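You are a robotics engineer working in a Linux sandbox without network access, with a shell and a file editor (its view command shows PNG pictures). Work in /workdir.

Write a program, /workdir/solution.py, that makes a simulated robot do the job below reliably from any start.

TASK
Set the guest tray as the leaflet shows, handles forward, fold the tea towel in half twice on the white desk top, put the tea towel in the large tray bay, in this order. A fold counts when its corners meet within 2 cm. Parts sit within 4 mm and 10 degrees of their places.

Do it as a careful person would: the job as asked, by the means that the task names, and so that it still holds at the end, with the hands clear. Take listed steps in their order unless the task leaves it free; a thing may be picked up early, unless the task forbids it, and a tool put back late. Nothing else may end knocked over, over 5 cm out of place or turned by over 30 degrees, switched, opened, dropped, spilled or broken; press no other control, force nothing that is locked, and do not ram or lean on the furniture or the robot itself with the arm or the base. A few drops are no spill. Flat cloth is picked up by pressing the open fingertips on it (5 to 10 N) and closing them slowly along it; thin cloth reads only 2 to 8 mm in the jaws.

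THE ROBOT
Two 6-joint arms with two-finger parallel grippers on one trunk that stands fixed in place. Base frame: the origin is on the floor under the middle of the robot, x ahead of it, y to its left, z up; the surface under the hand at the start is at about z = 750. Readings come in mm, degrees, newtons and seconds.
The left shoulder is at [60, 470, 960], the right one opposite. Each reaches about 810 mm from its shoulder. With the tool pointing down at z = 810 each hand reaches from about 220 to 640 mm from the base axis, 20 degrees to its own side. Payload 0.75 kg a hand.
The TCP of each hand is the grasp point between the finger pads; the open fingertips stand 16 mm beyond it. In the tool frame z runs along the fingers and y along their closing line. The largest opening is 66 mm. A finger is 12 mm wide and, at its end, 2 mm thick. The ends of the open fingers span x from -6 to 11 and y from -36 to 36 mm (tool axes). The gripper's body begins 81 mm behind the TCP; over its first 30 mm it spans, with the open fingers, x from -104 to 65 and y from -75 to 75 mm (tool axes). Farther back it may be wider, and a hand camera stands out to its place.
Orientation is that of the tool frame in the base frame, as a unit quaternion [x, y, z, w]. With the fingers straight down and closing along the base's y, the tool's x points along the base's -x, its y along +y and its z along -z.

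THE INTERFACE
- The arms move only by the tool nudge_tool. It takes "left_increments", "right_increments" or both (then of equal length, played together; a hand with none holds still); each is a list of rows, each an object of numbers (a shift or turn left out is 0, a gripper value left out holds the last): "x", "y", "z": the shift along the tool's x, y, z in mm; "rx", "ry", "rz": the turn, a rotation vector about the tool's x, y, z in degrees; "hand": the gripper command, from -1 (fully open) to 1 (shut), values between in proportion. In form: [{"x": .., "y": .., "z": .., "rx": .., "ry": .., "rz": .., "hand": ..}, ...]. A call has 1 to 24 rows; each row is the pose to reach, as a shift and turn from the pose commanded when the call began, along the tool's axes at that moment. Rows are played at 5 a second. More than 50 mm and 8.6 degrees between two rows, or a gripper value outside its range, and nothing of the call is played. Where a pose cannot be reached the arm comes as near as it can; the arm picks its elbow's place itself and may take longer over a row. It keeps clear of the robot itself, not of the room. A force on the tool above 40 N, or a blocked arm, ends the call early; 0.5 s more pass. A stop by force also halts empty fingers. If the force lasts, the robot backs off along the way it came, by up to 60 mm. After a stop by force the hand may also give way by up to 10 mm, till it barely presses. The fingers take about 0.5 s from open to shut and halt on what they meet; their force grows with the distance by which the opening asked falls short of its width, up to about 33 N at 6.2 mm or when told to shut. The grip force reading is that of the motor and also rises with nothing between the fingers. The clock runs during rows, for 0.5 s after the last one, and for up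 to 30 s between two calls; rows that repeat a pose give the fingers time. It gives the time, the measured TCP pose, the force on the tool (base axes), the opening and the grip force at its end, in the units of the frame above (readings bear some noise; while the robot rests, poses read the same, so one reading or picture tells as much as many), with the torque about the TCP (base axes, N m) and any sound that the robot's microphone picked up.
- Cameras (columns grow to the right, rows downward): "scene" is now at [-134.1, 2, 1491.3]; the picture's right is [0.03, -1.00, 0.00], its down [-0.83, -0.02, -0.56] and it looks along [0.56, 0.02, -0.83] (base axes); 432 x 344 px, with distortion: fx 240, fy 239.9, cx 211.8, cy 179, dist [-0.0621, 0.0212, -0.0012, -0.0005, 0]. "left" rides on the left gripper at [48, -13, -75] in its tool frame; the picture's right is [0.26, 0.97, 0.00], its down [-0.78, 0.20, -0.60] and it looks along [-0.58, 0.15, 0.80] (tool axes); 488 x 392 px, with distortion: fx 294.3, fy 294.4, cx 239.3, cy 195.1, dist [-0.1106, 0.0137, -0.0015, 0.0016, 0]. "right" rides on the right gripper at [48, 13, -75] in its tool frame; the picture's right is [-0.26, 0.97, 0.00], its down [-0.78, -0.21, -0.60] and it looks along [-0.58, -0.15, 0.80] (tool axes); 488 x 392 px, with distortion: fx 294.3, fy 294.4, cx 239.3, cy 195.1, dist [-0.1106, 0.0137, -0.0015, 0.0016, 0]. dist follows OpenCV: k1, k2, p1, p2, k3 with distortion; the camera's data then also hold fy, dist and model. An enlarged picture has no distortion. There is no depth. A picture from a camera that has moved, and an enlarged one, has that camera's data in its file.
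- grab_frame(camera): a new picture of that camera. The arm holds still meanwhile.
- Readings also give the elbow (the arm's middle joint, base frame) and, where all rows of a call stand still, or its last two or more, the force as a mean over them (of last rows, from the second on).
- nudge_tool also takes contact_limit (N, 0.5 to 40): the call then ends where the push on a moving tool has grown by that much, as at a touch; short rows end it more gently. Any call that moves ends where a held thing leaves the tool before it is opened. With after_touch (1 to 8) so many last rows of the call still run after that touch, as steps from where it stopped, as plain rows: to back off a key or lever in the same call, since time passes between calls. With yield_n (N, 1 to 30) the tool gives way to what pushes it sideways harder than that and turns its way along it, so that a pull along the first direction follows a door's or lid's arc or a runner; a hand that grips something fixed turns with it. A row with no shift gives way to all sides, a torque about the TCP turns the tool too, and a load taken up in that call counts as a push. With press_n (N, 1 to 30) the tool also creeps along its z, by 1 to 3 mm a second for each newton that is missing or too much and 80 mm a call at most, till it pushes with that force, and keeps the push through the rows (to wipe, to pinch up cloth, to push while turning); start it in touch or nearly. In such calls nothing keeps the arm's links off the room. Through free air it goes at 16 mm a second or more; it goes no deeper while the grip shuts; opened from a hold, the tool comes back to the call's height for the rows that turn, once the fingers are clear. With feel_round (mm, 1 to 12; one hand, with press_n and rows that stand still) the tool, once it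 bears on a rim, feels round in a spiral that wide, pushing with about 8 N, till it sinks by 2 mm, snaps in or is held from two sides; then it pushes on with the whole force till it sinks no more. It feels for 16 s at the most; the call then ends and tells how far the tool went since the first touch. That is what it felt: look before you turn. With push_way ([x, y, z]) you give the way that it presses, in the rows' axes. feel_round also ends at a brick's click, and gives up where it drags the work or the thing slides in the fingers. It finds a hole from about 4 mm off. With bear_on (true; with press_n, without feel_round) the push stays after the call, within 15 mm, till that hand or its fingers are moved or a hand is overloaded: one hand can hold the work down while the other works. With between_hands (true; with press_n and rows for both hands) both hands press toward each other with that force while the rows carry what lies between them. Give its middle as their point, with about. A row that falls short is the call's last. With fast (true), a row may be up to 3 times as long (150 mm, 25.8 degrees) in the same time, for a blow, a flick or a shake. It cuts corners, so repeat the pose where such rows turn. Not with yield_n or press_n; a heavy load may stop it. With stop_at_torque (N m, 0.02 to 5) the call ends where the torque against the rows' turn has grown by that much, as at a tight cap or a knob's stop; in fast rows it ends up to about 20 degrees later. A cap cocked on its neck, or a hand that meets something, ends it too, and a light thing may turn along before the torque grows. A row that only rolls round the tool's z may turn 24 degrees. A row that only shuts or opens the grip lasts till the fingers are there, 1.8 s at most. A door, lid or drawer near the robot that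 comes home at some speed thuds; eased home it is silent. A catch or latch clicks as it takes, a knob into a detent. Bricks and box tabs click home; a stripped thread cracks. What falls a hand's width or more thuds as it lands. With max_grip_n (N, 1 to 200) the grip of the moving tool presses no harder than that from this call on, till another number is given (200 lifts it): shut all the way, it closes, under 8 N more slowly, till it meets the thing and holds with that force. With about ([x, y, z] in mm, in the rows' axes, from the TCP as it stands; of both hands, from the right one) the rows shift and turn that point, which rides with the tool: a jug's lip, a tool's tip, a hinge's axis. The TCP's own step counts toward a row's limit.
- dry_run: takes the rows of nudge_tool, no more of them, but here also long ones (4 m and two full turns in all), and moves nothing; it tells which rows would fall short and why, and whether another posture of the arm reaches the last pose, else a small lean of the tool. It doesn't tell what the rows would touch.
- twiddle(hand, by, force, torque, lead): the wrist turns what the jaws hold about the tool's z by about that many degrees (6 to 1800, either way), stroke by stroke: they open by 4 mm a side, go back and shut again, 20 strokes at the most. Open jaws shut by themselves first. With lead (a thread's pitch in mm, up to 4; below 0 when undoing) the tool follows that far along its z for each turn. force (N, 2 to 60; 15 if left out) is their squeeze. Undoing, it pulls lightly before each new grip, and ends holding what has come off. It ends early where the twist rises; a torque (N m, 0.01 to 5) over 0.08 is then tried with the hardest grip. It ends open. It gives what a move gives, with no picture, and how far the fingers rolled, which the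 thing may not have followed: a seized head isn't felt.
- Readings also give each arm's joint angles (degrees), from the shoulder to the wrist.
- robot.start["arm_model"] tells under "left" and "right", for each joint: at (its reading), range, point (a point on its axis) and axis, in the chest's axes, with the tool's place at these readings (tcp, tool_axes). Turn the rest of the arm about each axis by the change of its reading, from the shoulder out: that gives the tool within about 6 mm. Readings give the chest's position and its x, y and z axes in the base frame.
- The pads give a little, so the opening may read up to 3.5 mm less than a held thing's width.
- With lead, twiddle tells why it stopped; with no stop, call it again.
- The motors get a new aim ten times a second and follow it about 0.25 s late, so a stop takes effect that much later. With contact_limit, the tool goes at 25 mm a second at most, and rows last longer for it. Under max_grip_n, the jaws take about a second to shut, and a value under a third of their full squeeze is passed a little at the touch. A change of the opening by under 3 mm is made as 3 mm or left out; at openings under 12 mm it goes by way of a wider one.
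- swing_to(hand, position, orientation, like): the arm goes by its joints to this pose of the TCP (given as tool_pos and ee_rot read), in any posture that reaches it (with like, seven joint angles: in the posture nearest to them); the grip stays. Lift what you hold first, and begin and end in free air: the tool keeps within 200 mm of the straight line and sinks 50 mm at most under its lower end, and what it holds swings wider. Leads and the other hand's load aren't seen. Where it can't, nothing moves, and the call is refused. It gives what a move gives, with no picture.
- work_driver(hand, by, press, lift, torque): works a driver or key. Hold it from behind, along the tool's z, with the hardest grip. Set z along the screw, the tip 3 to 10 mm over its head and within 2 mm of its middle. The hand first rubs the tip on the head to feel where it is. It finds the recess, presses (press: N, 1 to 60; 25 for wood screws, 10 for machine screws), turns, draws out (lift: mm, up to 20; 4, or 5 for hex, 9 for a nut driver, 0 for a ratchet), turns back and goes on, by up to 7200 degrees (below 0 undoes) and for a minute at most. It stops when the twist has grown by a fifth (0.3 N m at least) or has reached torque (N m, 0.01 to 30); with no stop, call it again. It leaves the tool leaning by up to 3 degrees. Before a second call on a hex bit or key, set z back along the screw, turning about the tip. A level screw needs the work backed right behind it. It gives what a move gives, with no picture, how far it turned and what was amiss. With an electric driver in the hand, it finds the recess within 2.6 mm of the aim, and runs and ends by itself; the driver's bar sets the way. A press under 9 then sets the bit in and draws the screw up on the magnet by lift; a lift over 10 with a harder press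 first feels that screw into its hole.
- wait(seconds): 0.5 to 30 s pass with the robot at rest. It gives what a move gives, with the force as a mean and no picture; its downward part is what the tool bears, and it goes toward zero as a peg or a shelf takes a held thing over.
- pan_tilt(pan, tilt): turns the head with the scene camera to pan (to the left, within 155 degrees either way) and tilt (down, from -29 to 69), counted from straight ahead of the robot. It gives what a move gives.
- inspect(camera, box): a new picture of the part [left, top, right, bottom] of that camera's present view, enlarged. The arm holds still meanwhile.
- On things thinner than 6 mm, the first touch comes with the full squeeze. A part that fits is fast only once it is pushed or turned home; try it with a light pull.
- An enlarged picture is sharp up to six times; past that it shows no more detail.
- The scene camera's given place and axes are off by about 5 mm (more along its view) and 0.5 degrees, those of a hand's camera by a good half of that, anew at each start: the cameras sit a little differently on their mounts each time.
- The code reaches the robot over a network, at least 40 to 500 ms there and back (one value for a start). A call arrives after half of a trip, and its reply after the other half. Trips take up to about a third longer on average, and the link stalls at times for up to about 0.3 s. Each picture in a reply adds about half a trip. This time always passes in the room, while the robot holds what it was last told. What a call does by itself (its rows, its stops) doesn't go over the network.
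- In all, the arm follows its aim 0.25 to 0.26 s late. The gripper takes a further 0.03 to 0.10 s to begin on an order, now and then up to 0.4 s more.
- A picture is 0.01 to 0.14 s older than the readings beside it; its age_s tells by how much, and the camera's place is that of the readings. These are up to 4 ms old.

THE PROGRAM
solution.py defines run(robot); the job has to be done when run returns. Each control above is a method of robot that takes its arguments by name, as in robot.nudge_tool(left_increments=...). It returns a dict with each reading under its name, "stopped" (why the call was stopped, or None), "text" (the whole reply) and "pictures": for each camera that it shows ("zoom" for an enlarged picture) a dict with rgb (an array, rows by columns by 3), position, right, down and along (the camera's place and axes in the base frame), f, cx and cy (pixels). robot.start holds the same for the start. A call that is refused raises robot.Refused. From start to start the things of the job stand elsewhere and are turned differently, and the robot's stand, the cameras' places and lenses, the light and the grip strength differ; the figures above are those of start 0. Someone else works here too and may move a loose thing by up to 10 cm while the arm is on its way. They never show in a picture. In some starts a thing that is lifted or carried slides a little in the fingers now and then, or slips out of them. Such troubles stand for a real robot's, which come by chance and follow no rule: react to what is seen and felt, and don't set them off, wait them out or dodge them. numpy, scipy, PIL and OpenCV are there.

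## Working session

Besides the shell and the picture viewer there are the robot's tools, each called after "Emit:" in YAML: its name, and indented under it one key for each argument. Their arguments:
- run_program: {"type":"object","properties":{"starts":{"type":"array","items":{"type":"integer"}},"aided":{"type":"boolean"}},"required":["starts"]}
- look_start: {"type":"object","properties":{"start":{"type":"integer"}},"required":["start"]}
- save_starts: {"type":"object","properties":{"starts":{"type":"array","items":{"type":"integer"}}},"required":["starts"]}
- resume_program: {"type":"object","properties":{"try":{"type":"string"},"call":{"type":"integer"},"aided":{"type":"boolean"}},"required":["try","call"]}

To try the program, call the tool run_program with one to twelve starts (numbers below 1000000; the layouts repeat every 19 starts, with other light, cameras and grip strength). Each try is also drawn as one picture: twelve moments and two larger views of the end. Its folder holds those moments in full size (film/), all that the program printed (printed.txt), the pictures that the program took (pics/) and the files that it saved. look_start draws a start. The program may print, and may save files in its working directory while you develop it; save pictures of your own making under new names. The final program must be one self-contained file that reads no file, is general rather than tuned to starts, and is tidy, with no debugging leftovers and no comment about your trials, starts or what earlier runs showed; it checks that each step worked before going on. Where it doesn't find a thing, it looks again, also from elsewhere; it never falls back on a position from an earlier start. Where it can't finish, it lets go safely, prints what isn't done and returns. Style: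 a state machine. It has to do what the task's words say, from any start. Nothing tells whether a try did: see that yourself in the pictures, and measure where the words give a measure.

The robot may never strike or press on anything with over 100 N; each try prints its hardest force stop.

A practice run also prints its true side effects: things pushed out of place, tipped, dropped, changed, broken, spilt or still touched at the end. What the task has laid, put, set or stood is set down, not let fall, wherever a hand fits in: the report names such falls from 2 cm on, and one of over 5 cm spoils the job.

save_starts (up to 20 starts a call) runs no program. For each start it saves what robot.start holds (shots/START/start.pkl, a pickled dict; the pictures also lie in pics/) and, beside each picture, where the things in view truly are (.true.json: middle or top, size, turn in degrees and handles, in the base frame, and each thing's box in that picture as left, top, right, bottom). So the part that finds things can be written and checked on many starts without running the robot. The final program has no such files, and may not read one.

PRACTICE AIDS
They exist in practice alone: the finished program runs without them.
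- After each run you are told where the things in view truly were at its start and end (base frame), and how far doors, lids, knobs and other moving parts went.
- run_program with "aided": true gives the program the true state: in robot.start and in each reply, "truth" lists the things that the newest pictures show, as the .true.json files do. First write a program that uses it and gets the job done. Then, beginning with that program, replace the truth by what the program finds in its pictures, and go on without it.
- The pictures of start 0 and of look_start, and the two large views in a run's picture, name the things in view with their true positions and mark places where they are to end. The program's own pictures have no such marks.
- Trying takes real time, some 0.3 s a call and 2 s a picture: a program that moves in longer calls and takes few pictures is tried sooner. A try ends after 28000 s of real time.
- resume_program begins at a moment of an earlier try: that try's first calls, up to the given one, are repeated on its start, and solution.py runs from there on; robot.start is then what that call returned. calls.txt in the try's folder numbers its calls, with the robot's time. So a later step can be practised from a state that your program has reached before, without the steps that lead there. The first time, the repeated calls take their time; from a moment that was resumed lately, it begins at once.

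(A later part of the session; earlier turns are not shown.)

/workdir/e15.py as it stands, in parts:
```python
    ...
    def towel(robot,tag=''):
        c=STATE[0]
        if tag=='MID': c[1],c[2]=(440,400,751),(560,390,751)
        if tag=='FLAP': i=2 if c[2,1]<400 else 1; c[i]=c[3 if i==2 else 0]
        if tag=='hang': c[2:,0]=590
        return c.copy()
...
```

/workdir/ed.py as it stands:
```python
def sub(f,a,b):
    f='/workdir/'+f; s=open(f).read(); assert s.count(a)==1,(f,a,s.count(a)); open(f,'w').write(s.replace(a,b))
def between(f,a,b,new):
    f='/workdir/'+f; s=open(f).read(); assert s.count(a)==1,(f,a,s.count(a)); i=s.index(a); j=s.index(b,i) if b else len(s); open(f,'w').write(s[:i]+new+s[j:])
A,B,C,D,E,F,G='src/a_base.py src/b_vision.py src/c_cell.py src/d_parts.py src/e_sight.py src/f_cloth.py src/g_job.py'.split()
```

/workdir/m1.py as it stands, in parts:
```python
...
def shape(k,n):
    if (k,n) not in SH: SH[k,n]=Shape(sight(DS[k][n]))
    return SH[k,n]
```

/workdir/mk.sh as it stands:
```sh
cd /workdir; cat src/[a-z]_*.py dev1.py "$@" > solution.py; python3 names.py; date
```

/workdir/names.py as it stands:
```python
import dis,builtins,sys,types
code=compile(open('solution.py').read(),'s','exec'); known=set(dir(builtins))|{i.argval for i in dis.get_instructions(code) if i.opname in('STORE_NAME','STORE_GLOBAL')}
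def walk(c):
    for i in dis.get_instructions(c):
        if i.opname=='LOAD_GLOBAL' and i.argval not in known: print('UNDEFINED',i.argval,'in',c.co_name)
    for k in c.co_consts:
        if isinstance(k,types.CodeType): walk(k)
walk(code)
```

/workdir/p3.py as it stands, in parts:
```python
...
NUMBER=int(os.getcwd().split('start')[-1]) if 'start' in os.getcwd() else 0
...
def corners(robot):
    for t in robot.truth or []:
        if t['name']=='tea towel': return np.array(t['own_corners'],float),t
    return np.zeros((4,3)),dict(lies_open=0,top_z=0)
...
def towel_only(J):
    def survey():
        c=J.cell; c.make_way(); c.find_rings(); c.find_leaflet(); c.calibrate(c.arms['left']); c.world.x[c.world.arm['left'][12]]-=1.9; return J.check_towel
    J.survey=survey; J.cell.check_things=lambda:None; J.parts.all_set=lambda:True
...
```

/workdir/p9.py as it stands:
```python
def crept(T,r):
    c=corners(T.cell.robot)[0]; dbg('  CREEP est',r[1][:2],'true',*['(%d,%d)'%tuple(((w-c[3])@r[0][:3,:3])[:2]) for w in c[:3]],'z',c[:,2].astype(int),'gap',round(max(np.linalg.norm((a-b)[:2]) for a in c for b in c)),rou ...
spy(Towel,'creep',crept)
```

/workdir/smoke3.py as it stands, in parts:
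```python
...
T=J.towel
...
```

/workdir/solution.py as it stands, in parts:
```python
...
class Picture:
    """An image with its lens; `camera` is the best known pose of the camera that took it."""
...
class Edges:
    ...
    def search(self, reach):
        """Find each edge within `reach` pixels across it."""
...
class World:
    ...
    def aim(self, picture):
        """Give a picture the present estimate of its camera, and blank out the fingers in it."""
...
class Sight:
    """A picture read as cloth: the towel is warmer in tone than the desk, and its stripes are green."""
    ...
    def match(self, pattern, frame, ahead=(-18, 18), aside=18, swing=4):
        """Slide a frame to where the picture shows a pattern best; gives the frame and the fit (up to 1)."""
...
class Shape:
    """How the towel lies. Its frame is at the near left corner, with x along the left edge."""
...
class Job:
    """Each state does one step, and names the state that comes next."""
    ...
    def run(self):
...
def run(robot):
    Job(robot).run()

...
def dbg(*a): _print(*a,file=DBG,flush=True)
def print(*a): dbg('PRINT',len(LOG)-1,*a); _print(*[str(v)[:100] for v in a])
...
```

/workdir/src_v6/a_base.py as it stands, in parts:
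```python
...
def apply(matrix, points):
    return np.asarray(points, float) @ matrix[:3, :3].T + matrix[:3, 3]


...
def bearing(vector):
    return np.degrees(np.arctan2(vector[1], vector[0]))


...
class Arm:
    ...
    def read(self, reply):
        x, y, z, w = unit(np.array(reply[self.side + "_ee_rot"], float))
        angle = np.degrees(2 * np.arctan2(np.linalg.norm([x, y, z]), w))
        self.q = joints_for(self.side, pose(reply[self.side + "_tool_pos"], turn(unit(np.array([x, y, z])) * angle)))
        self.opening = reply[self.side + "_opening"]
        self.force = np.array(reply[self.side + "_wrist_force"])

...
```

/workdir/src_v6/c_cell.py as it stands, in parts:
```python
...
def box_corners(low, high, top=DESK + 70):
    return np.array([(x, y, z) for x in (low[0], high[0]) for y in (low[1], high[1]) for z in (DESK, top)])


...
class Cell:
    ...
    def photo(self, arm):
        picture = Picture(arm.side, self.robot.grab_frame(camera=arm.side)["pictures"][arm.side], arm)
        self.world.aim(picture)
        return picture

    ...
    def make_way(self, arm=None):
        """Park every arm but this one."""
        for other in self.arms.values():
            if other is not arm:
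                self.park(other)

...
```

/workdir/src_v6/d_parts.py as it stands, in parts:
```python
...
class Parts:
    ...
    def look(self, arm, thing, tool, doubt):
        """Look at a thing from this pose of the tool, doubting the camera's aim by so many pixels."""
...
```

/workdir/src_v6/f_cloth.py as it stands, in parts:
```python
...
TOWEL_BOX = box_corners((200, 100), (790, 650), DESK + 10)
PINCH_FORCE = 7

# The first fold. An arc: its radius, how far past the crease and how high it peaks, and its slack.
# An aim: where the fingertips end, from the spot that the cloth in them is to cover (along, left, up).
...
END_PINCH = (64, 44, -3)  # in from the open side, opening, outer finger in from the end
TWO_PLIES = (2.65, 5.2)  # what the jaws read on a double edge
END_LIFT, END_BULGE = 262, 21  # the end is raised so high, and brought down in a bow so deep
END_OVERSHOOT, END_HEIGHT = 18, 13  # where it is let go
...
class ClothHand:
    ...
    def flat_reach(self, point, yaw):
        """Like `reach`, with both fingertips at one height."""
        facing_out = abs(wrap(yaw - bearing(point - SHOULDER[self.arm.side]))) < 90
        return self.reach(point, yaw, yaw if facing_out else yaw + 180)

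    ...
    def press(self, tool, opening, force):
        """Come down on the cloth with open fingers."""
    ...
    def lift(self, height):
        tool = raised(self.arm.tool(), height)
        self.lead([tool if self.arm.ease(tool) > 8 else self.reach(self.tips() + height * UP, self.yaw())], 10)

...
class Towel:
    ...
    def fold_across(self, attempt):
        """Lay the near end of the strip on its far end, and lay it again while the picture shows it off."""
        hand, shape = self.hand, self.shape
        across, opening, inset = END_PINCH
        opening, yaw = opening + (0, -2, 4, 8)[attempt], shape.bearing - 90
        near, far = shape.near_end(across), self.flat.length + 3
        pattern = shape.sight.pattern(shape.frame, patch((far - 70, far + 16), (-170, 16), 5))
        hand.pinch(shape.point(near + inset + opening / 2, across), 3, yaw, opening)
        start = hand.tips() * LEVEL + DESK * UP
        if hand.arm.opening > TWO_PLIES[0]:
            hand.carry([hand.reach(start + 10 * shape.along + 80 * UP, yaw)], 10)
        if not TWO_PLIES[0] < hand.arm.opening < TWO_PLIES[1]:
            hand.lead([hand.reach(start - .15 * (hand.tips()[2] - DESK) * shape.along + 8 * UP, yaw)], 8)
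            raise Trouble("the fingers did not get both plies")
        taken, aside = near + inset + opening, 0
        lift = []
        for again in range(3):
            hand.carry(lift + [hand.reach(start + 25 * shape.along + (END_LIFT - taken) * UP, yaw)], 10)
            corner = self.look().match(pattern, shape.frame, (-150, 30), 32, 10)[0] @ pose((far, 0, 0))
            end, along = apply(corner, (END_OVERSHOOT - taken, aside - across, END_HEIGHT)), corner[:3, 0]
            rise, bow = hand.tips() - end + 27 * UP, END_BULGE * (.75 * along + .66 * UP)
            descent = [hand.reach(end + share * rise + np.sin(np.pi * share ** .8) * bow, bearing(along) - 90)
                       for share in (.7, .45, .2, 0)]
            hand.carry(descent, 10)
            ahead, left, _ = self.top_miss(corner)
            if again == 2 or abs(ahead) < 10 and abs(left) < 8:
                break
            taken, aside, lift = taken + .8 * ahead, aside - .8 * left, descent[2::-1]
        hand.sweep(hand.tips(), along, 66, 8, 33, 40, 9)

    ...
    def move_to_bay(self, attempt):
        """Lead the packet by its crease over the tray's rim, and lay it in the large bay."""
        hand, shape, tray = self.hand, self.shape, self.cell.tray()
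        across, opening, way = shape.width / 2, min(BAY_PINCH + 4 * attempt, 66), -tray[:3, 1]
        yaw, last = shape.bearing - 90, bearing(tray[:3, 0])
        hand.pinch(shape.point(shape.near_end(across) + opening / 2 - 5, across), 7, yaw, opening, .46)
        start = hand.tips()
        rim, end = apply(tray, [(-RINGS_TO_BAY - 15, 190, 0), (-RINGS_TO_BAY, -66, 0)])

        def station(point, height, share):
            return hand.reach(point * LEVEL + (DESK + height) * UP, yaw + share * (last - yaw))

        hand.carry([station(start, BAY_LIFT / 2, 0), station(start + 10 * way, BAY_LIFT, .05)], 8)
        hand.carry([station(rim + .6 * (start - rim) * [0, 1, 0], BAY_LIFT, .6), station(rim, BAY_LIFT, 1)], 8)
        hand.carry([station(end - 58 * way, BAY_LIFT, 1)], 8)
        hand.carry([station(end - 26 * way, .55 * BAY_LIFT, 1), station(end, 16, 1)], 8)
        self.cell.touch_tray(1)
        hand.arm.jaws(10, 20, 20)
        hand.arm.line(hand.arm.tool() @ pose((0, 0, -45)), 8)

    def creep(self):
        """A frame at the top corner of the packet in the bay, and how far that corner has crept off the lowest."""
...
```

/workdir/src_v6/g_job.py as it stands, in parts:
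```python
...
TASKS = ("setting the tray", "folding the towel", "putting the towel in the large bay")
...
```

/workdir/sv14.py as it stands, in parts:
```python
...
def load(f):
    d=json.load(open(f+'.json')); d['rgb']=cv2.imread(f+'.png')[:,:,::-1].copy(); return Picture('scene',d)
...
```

Emit:
run_program:
  starts: [1023]
  aided: true

```text
start 1023: the program ran to its end; ended at 40 s after 21 calls; force stops 0; side effects: none; picture: runs/052_start1023/film.png
truly, at the start (base frame, mm): guest tray middle [394.0, 37.0, 760.0], turned -90.0 degrees; red cup holder middle [450.0, -182.0, 776.0], turned -178.0 degrees; small white cup middle [364.0, -291.0, 786.0], turned 1.0 degrees; yellow cup holder middle [286.0, -187.0, 776.0], turned -178.0 degrees; small white cup middle [495.0, -402.0, 780.0], turned -77.0 degrees; green cup holder middle [532.0, -180.0, 776.0], turned -178.0 degrees; small white cup middle [453.0, -287.0, 786.0], turned -88.0 degrees; blue cup holder middle [368.0, -185.0, 776.0], turned -178.0 degrees; small white cup middle [546.0, -315.0, 786.0], turned 8.0 degrees; tea towel middle [457.0, 408.0, 751.0], its own corners [[224.0, 506.0, 752.0], [286.0, 218.0, 751.0], [693.0, 310.0, 754.0], [625.0, 599.0, 752.0]], 99% lying open; white desk top top [507.0, 34.0, 750.0], turned -90.0 degrees; large tray bay top [339.0, 37.0, 755.0], turned -90.0 degrees; cup board middle [407.0, -238.0, 753.0], turned -88.0 degrees; tray leaflet middle [693.0, -42.0, 883.0], turned -88.0 degrees
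truly, at the end (base frame, mm): guest tray middle [394.0, 37.0, 760.0], turned -90.0 degrees; red cup holder middle [450.0, -182.0, 776.0], turned -178.0 degrees; small white cup middle [364.0, -291.0, 786.0], turned 1.0 degrees; yellow cup holder middle [286.0, -187.0, 776.0], turned -178.0 degrees; small white cup middle [495.0, -402.0, 780.0], turned -77.0 degrees; green cup holder middle [532.0, -180.0, 776.0], turned -178.0 degrees; small white cup middle [453.0, -287.0, 786.0], turned -88.0 degrees; blue cup holder middle [368.0, -185.0, 776.0], turned -178.0 degrees; small white cup middle [546.0, -315.0, 786.0], turned 8.0 degrees; tea towel middle [457.0, 408.0, 751.0], its own corners [[224.0, 506.0, 752.0], [286.0, 218.0, 751.0], [693.0, 310.0, 754.0], [625.0, 599.0, 752.0]], 99% lying open; white desk top top [507.0, 34.0, 750.0], turned -90.0 degrees; large tray bay top [339.0, 37.0, 755.0], turned -90.0 degrees; cup board middle [407.0, -238.0, 753.0], turned -88.0 degrees
real 93 cpu 3
```

```bash
cd /workdir && cat > mkr.py <<'E'
# mkr.py CALRUN PICRUN FLATPIC -> pr_data.py
import sys,pickle,base64,json,cv2,zlib,numpy as np
cal=pickle.load(open(f'runs/{sys.argv[1]}/cal.pkl','rb')); f=f'runs/{sys.argv[2]}/pics/{sys.argv[3]}_zoom'
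d=json.load(open(f+'.json')); d['rgb']=cv2.imread(f+'.png')[:,:,::-1].copy()
blob=dict(pictures=cal['start']['pictures'],x=cal['x'],leaflet=cal['leaflet'],flat=d)
for p in blob['pictures'].values(): p['rgb']=np.zeros_like(p['rgb'])
open('pr_data.py','w').write('import base64,zlib\nBLOB=pickle.loads(zlib.decompress(base64.b64decode(%r)))\n'%base64.b64encode(zlib.compress(pickle.dumps(blob))))
E
python3 mkr.py 052_start1023 051_start1023 385
cat > pr.py <<'E'
def tweak(J): pass
def main(robot):
    robot.start={**robot.start,'pictures':BLOB['pictures']}
    J=Job(robot); W=J.world; W.x[:]=BLOB['x']; J.cell.leaflet=BLOB['leaflet']
    for r in W.rings: r.found=True
    p=Picture('scene',BLOB['flat']); W.aim(p); J.towel.flat=Shape(Sight(p)); J.attempts['sliding']=1
    towel_only(J); J.survey=lambda:J.check_towel; J.pat_corners=lambda:None; tweak(J); J.run()
    c,t=corners(robot); dbg('END',c.astype(int).tolist(),robot.clock); print('gap',round(max(np.linalg.norm((a-b)[:2]) for a in c for b in c)))
E
sh mk.sh p3.py pr_data.py pr.py; ls -la solution.py
```

```text
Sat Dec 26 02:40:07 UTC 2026
-rw-r--r-- 1 agent agent 390048 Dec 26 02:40 solution.py
```

Emit:
resume_program:
  try: "runs/051_start1023"
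  call: 385
  aided: true

```text
start 1023: the program ran to its end; ended at 816 s after 26 calls; force stops 0; side effects: none; picture: runs/053_start1023/film.png
truly, at the start (base frame, mm): guest tray middle [394.0, 37.0, 760.0], turned -90.0 degrees; red cup holder middle [450.0, -182.0, 776.0], turned -178.0 degrees; small white cup middle [364.0, -291.0, 786.0], turned 1.0 degrees; yellow cup holder middle [286.0, -187.0, 776.0], turned -178.0 degrees; small white cup middle [495.0, -402.0, 780.0], turned -77.0 degrees; green cup holder middle [532.0, -180.0, 776.0], turned -178.0 degrees; small white cup middle [453.0, -287.0, 786.0], turned -88.0 degrees; blue cup holder middle [368.0, -185.0, 776.0], turned -178.0 degrees; small white cup middle [546.0, -315.0, 786.0], turned 8.0 degrees; tea towel middle [457.0, 408.0, 751.0], its own corners [[224.0, 506.0, 752.0], [286.0, 218.0, 751.0], [693.0, 310.0, 754.0], [625.0, 599.0, 752.0]], 99% lying open; white desk top top [507.0, 34.0, 750.0], turned -90.0 degrees; large tray bay top [339.0, 37.0, 755.0], turned -90.0 degrees; cup board middle [407.0, -238.0, 753.0], turned -88.0 degrees; tray leaflet middle [693.0, -42.0, 883.0], turned -88.0 degrees
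truly, at the end (base frame, mm): guest tray middle [394.0, 37.0, 760.0], turned -90.0 degrees; red cup holder middle [498.0, 141.0, 775.0], turned -88.0 degrees; small white cup middle [509.0, 3.0, 789.0], turned 121.0 degrees; yellow cup holder middle [498.0, 73.0, 775.0], turned -89.0 degrees; small white cup middle [509.0, -66.0, 789.0], turned -128.0 degrees; green cup holder middle [498.0, 4.0, 775.0], turned -89.0 degrees; small white cup middle [509.0, 142.0, 789.0], turned -166.0 degrees; blue cup holder middle [499.0, -66.0, 775.0], turned -89.0 degrees; small white cup middle [509.0, 73.0, 789.0], turned 6.0 degrees; tea towel middle [467.0, 490.0, 754.0], its own corners [[559.0, 574.0, 767.0], [556.0, 569.0, 752.0], [550.0, 572.0, 755.0], [549.0, 577.0, 751.0]], 26% lying open; white desk top top [507.0, 34.0, 750.0], turned -90.0 degrees; large tray bay top [339.0, 37.0, 755.0], turned -90.0 degrees; cup board middle [407.0, -238.0, 753.0], turned -88.0 degrees
Not done: setting the tray, putting the towel in the large bay
gap 11
real 591 cpu 4
```

```bash
cd /workdir; cat runs/053_start1023/dbg.txt; grep -h -A8 "STEP fold_across 0" runs/043_start576/dbg.txt runs/050_start635/dbg.txt | grep -v "match\|towel"; python3 - <<'E'
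import glob,re,numpy as np
v=[]
for f in sorted(glob.glob('runs/0[3-5]*_start*/dbg.txt')):
    if f<'runs/036': continue
    for m in re.finditer(r'STEP fold_across (\d)(.*?)(?=SURVEY|\Z)',open(f).read(),re.S):
        h=re.findall(r'hold \d+ \[.*?\] ([\d.]+)',m.group(2))
        if len(h)>=2: v.append((float(h[0]),float(h[1]),float(h[-1])))
v=np.array(v); print(len(v)); 
for k in range(3): print(np.histogram(v[:,k],np.arange(2,9.1,.5))[0])
E
```

```text
  towel 1 [[279, 526, 752], [294, 521, 759], [686, 587, 762], [687, 594, 752]] 0.51 762.0
  towel 2 [[279, 526, 752], [294, 521, 759], [686, 587, 762], [687, 594, 752]] 0.51 762.0
SURVEY 2 [[279, 526, 752], [294, 521, 759], [686, 587, 762], [687, 594, 752]] 422x151/0.97 at [280. 532.] 9
STEP fold_across 0
    pressed 7 [-8.1  0.5 -4.3] roll 2.0
    hold 8 [302.7 472.2 749.4] 6.9
    closed 6.9
    hold 9 [301.6 473.6 822.4] 4.6
    hold 10 [326.2 475.5 968. ] 4.6
  towel 11 [[285, 494, 960], [294, 510, 974], [563, 571, 762], [565, 579, 752]] 0.34 982.0
    match [-124.7    5.7] -0.3 fit 0.98
    hold 13 [551.8 515.4 765.9] 4.6
  towel 14 [[513, 549, 763], [527, 557, 779], [564, 571, 762], [565, 579, 752]] 0.26 779.0
    match [12.1 -0.5] 0.8 fit 0.93
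  MISS [-12.1  -0.5] drag 0 c3 [-1.7 -3.8]
    hold 16 [326.9 476.1 979.9] 4.6
  towel 17 [[288, 496, 969], [296, 512, 985], [547, 569, 762], [549, 577, 752]] 0.32 995.0
    match [-141.    5.] 0.0 fit 0.95
    hold 19 [544.2 515.  766. ] 4.6
  towel 20 [[506, 549, 762], [520, 556, 779], [547, 569, 762], [549, 577, 751]] 0.25 780.0
    match [ 2.1 -0.5] 0.8 fit 0.93
  MISS [-2.1 -0.5] drag 0 c3 [-1.5 -4.3]
  towel 25 [[559, 574, 767], [556, 569, 752], [550, 572, 755], [549, 577, 751]] 0.26 769.0
  towel 26 [[559, 574, 767], [556, 569, 752], [550, 572, 755], [549, 577, 751]] 0.26 769.0
SURVEY 26 [[559, 574, 767], [556, 569, 752], [550, 572, 755], [549, 577, 751]] 213x161/0.97 at [360. 560.] 7
    match [  6.6 -11. ] -0.5 fit 0.95
    match [1.5 1.1] -2.2 fit 0.94
    match [7.7 2.9] -4.3 fit 0.97
PRINT 26 Not done: setting the tray, putting the towel in the large bay
END [[559, 574, 767], [556, 569, 752], [550, 572, 755], [549, 577, 751]] 815.3
PRINT 26 gap 11
PRINT 26 real 591 cpu 4
STEP fold_across 0
    jaws 307 44 44.3
    settle 309 [ 1.1 -0.5  0.3] F [-1.8  0.6  0.1]
    jaws 310 44 44.3
    pressed 310 [-4.5  0.9 -3.7] roll 1.8
PRINT 312 fold_across: the left arm was stopped: stopped in row 2 (left hand): the held thing left the tool; the commanded pose is now the measured one
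    jaws 313 32 31.9
--
STEP fold_across 0
    pressed 88 [-6.3 -0.9 -4. ] roll 1.9
    hold 89 [298.5 484.2 749.6] 7.6
    closed 7.6
    hold 90 [296.7 483.6 822.6] 7.2
PRINT 91 fold_across: the fingers did not get both plies
SURVEY 96 [[239, 537, 751], [251, 538, 760], [656, 552, 753], [654, 554, 752]] 413x150/0.97 at [247.5 549. ] 1
120
[ 0  8 43 24 14  4  3  2  9  7  4  1  1  0]
[ 0 23 65 20  7  2  1  0  1  0  1  0  0  0]
[ 0 23 64 21  7  3  0  0  1  0  1  0  0  0]
```

```bash
cd /workdir && cat > fb.py <<'E'
import glob,re,numpy as np,json
np.set_printoptions(precision=1,suppress=True,linewidth=200)
R=[]
for f in sorted(glob.glob('runs/0[3-5]*_start*/dbg.txt')):
    if f<'runs/036' or '053' in f: continue
    t=open(f).read(); L=t.split('\n'); strip=desk=bay=None; last=None
    for l in L:
        m=re.match(r'SURVEY \d+ (\[\[.*?\]\]) (.*)',l)
        if m:
            last=np.array(json.loads(m.group(1)),float); 
            if m.group(2)=='BAY':
                if bay is None: bay=last
            else: b=float(m.group(2).split()[-1])
        if l.startswith('STEP fold_across 0'): strip=last; bs=b
        if l.startswith('STEP move_to_bay 0'): desk=last; bd=b
    if strip is None or desk is None or bay is None: continue
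    def fr(v,b): b=np.radians(b); return np.array([v[0]*np.cos(b)+v[1]*np.sin(b),-v[0]*np.sin(b)+v[1]*np.cos(b),v[2]])
    aim=re.search(r'FLAP_AIMS = (.*)',open(f[:-7]+'solution.py').read())
    R.append((f[5:8],aim.group(1) if aim else '',np.r_[fr(strip[1]-strip[0],bs),fr(desk[1]-desk[0],bd),fr(bay[1]-bay[0],90),fr(bay[0]-bay[3],90),fr(bay[2]-bay[3],90)]))
for run in sorted({r[0] for r in R}):
    a=np.array([r[2] for r in R if r[0]==run]); print(run,[r[1] for r in R if r[0]==run][0],len(a),np.median(a,0))
a=np.array([r[2] for r in R]); a=a[abs(a).max(1)<25]; print(len(a)); print('mean',a.mean(0)); print('std ',a.std(0))
for k,n in ((6,'along'),(7,'left'),(8,'z')):
    c=np.linalg.lstsq(np.c_[a[:,:3],np.ones(len(a))],a[:,k],rcond=None)[0]; print(n,np.round(c,2).tolist(),(a[:,k]-np.c_[a[:,:3],np.ones(len(a))]@c).std().round(1))
d=np.linalg.norm(a[:,6:9],axis=1); print('c0-c1 3D',np.percentile(d,[50,75,90,97]), 'if shifted',np.percentile(np.linalg.norm(a[:,6:9]+[0,5,0],axis=1),[50,75,90,97]))
print('c0-c3 3D',np.percentile(np.linalg.norm(a[:,9:12],axis=1),[50,75,90,97]))
c1=a[:,6:9]+a[:,9:12]; print('c1-c3',c1.mean(0),'c1-c2',(c1-a[:,12:]).mean(0))
E
python3 fb.py
```

```text
036 {1: (-5, -16, 17), -1: (8, 3, 17)} 12 [ 13.3  -6.4   8.   -2.7  -4.8 -14.    1.5  -8.  -12.5  -0.5   7.5  14.    0.    0.5   2.5]
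037 {1: (-5, -16, 17), -1: (8, 3, 17)} 12 [ 11.3  -6.3   7.5   1.3  -3.8 -11.    2.   -7.  -11.   -0.    4.   13.   -2.5   3.5   1. ]
038 {1: (-5, -16, 17), -1: (8, 3, 17)} 9 [  9.8  -4.9   8.    4.9  -2.4 -15.   10.   -6.  -15.   -7.    8.   15.   -3.    5.    1. ]
039 {1: (-5, -16, 15), -1: (10, 7, 15)} 12 [ 15.2  -1.5   7.   -6.5  -1.4 -13.   -0.5  -4.5 -12.5  -4.    3.   14.5   0.5  -0.5   1.5]
040 {1: (-5, -16, 15), -1: (8, 3, 15)} 12 [ 12.7  -6.7   8.   -3.2  -3.3 -14.    1.5  -5.  -13.   -1.    3.5  13.5  -1.    0.    2. ]
041 {1: (-5, -16, 15), -1: (8, 3, 15)} 12 [ 12.4  -8.3   7.    0.9  -5.6 -13.5   2.5  -7.  -14.   -5.    4.   15.5  -1.5  -0.5   2. ]
042 {1: (-5, -16, 15), -1: (8, 3, 15)} 12 [ 13.8  -7.1   8.   -4.9  -5.5  -9.    2.   -7.5 -10.    3.5   5.   11.    0.   -0.5   2. ]
043 {1: (-5, -16, 15), -1: (8, 3, 15)} 11 [ 14.6  -6.3   8.   -6.5  -6.   -9.    1.   -8.  -10.   -0.    5.   11.    0.   -1.    2. ]
049 {1: (-5, -16, 15), -1: (8, 3, 15)} 12 [ 13.5 -10.    8.   -1.5  -8.  -10.5   1.   -9.5 -11.   -1.    5.   13.   -0.5  -1.    2.5]
050 {1: (-5, -16, 15), -1: (8, 3, 15)} 12 [ 13.3  -6.9   7.   -4.6  -5.5  -9.    2.5  -8.  -10.5   1.    6.   11.5  -0.5   1.    1.5]
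109
mean [ 13.3  -6.6   7.7  -2.3  -4.9 -12.1   2.   -7.2 -12.1  -1.9   5.3  13.4  -2.    1.3   2.5]
std  [3.1 3.3 1.1 5.8 3.6 4.2 5.1 3.7 2.9 6.5 5.1 2.8 4.1 4.8 2. ]
along [-0.85, 0.08, 0.52, 9.85] 4.3
left [0.05, 0.68, 0.56, -7.63] 2.9
z [0.26, 0.12, -0.24, -12.92] 2.8
c0-c1 3D [14.9 17.6 19.5 23.4] if shifted [12.8 15.9 18.3 22.3]
c0-c3 3D [16.  19.  20.9 26. ]
c1-c3 [ 0.1 -1.9  1.3] c1-c2 [ 2.2 -3.3 -1.2]
```

```bash
cd /workdir && for r in 043_start576 050_start635 038_start473; do grep -h "SURVEY\|STEP fold_across\|closed\|PRINT" runs/$r/dbg.txt | grep -B1 -A4 "STEP fold_across" | cut -c1-150; echo; done
```

```text
SURVEY 305 [[311, 543, 752], [339, 541, 759], [731, 465, 755], [722, 497, 752]] 426x142/0.93 at [319.2 544.3] -6
STEP fold_across 0
PRINT 312 fold_across: the left arm was stopped: stopped in row 2 (left hand): the held thing left the tool; the commanded pose is now the measured on
SURVEY 317 [[297, 541, 751], [326, 544, 759], [715, 465, 755], [708, 499, 752]] 427x142/0.93 at [301.2 539.3] -5
STEP fold_across 1
    closed 2.8
PRINT 325 fold_across: the fingers did not get both plies
SURVEY 330 [[266, 547, 751], [291, 550, 759], [684, 469, 755], [678, 503, 752]] 430x140/0.94 at [269.  543.5] -5
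STEP fold_across 2
    closed 2.5
PRINT 337 fold_across: the fingers did not get both plies
SURVEY 342 [[236, 550, 751], [260, 552, 759], [653, 468, 755], [648, 503, 752]] 429x140/0.93 at [239.4 547.2] -5
STEP fold_across 3
    closed 4.0
SURVEY 366 [[536, 515, 767], [520, 514, 754], [537, 489, 753], [530, 524, 752]] 216x158/0.89 at [342.5 547.5] -5
SURVEY 376 [[535, 515, 761], [519, 516, 753], [536, 489, 752], [529, 524, 751]] 211x157/0.91 at [342.5 547.5] -6
    closed 4.0

SURVEY 83 [[278, 544, 752], [291, 536, 759], [694, 551, 753], [691, 554, 752]] 417x151/0.97 at [282. 548.] 1
STEP fold_across 0
    closed 7.6
PRINT 91 fold_across: the fingers did not get both plies
SURVEY 96 [[239, 537, 751], [251, 538, 760], [656, 552, 753], [654, 554, 752]] 413x150/0.97 at [247.5 549. ] 1
STEP fold_across 1
    closed 6.1
SURVEY 114 [[550, 556, 759], [542, 553, 751], [541, 556, 752], [538, 558, 751]] 205x164/0.98 at [355.5 566.5] -1
SURVEY 123 [[549, 557, 759], [541, 554, 751], [540, 556, 752], [537, 559, 751]] 203x163/1.00 at [355. 566.] 0
    closed 6.2

SURVEY 406 [[304, 615, 751], [313, 608, 758], [716, 584, 752], [715, 582, 751]] 415x150/0.98 at [302.  621.5] -4
STEP fold_across 0
    closed 7.2
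PRINT 414 fold_across: the fingers did not get both plies
SURVEY 419 [[275, 613, 751], [284, 608, 757], [688, 585, 753], [687, 584, 751]] 415x149/0.98 at [272.7 618.3] -3
STEP fold_across 1
    closed 4.2
SURVEY 443 [[538, 605, 766], [562, 597, 751], [554, 594, 752], [554, 591, 751]] 192x165/1.03 at [367.  605.5] 4
SURVEY 453 [[538, 605, 766], [562, 597, 751], [554, 594, 752], [554, 591, 751]] 195x167/1.01 at [365.  603.5] 5
PRINT 455 open_cuff: a place on the towel is out of reach
```

```bash
cd /workdir && python3 - <<'E'
exec(open('ed.py').read())
sub(F,"""TWO_PLIES = (2.65, 5.2)  # what the jaws read on a double edge
""","""TWO_PLIES = 2.65  # the least that the jaws read on a double edge
END_TRIES = ((0, 0, 5.2), (0, ONE_SIDED, 5.2), (4, ONE_SIDED, 12), (8, ONE_SIDED, 12))  # wider by, drift, thickest
""")
sub(F,"""PINCH_FORCE = 7
""","""PINCH_FORCE = 7
ONE_SIDED = .46  # the drift of a pinch that leaves the cloth under the inner finger where it is
""")
sub(F,"""        across, opening, inset = END_PINCH
        opening, yaw = opening + (0, -2, 4, 8)[attempt], shape.bearing - 90
""","""        (across, opening, inset), (wider, drift, thickest) = END_PINCH, END_TRIES[attempt]
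        opening, yaw = opening + wider, shape.bearing - 90
""")
sub(F,"across), 3, yaw, opening)","across), 3, yaw, opening, drift)")
sub(F,"if hand.arm.opening > TWO_PLIES[0]:","if hand.arm.opening > TWO_PLIES:")
sub(F,"if not TWO_PLIES[0] < hand.arm.opening < TWO_PLIES[1]:","if not TWO_PLIES < hand.arm.opening < thickest:")
sub(F,"7, yaw, opening, .46)","7, yaw, opening, ONE_SIDED)")
E
cat > p10.py <<'E'
def variant(k):
    global END_TRIES
    if k%4==3: END_TRIES=((14,0,12),)+END_TRIES[1:]
    else: END_TRIES=((0,0,0),)+END_TRIES[1:]
def main(robot):
    J=Job(robot); towel_only(J); variant(NUMBER); J.run(); T=J.towel; H=T.hand
    def show(n):
        c=corners(robot)[0]; dbg('  PAT',n,(c-c[3]).astype(int).tolist()[:3],round(max(np.linalg.norm((a-b)[:2]) for a in c for b in c)),round(max(np.linalg.norm(a-b) for a in c for b in c)))
    show('start')
    if J.done[TASKS[2]]:
        C=T.creep()[0]; b=bearing(C[:3,0]); acts={'A':((-14,-14,-5),-45,22,3),'B':((-4,-4,-5),-135,0,3),'D':((-8,-26,-5),-180,40,6)}
        for n in ('AB','BD','DA')[NUMBER%3]:
            p,y,o,f=acts[n]
            try: H.press(H.flat_reach(apply(C,p),b+y),o,f); H.lift(35); J.cell.photo(H.arm); J.cell.make_way(); T.look(box_corners((200,-200),(500,250))); show(n)
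            except Trouble as e: dbg('PAT',n,e)
    c,t=corners(robot); dbg('END',c.astype(int).tolist(),robot.clock); print('gap',round(max(np.linalg.norm((a-b)[:2]) for a in c for b in c)))
E
sh mk.sh p3.py p9.py p10.py; awk 'length>120' src/*.py; OMP_NUM_THREADS=1 timeout 300 python3 smoke3.py runs/022_start207 576 2>&1 | tail -8; cat smoke3.py | tail -30
```

```text
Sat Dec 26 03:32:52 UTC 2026
Traceback (most recent call last):
  File "/workdir/smoke3.py", line 14, in <module>
    for f in steps+[s]: f()
                        ~^^
  File "sol", line 1836, in fold_across
  File "sol", line 1938, in g
  File "sol", line 1636, in fold_across
Trouble: the fingers did not get both plies
# kinematic mock; scene pictures come from an old cloth run by the step in hand
import sys,os,pickle,re,traceback,numpy as np
exec(open('mock.py').read().split('for n in sys.argv')[0].replace("os.environ.get('LOGF','/workdir/runs/011_start20/log.pkl')",repr(os.path.abspath(sys.argv[1])+'/log.pkl')))
tags={}
for l in open(sys.argv[1]+'/dbg.txt'):
    m=re.match(r'  towel (\w+) (\d+)',l)
    if m: tags.setdefault(m[1],[]).append(LOG[int(m[2])][2])
code=open('solution.py').read(); os.makedirs('/tmp/sm/start'+sys.argv[2],exist_ok=True); os.chdir('/tmp/sm/start'+sys.argv[2]); G={}; exec(compile(code,'sol','exec'),G)
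m=Mock(); now=[next(r for n,_,r in LOG if n=='inspect')]; m.inspect=lambda **k:now[0]
J=G['Job'](G['Rec'](m)); G['variant'](int(sys.argv[2])); c=J.cell; c.make_way(); now[0]=[r for n,_,r in LOG if n=='inspect'][1]; c.find_rings()
T=J.towel
for pic,steps in ((tags['begin'][0],[lambda:T.slide(),lambda:T.carry_middle(0)]),(tags['MID'][0],[]),(tags['FLAP'][0],[]),(tags['FLAP'][1],[]),(tags['SECOND'][0],[lambda:T.open_cuff(0)])):
    now[0]=pic; s=J.check_towel(); print(s.__name__)
    for f in steps+[s]: f()
print('ok',m.n,m.state['clock'])
```

```bash
cd /workdir && sed 's/(tags\[.FLAP.\]\[1\],\[\])/(tags["FLAP"][1],[lambda:T.fold_across(1),lambda:T.fold_across(3)])/' smoke3.py > smoke4.py && OMP_NUM_THREADS=1 timeout 300 python3 smoke4.py runs/022_start207 579 2>&1 | tail -8
```

```text
carry_middle
lay_near_flap
lay_near_flap
fold_across
pat_corners
ok 109 311.69999999999226
```

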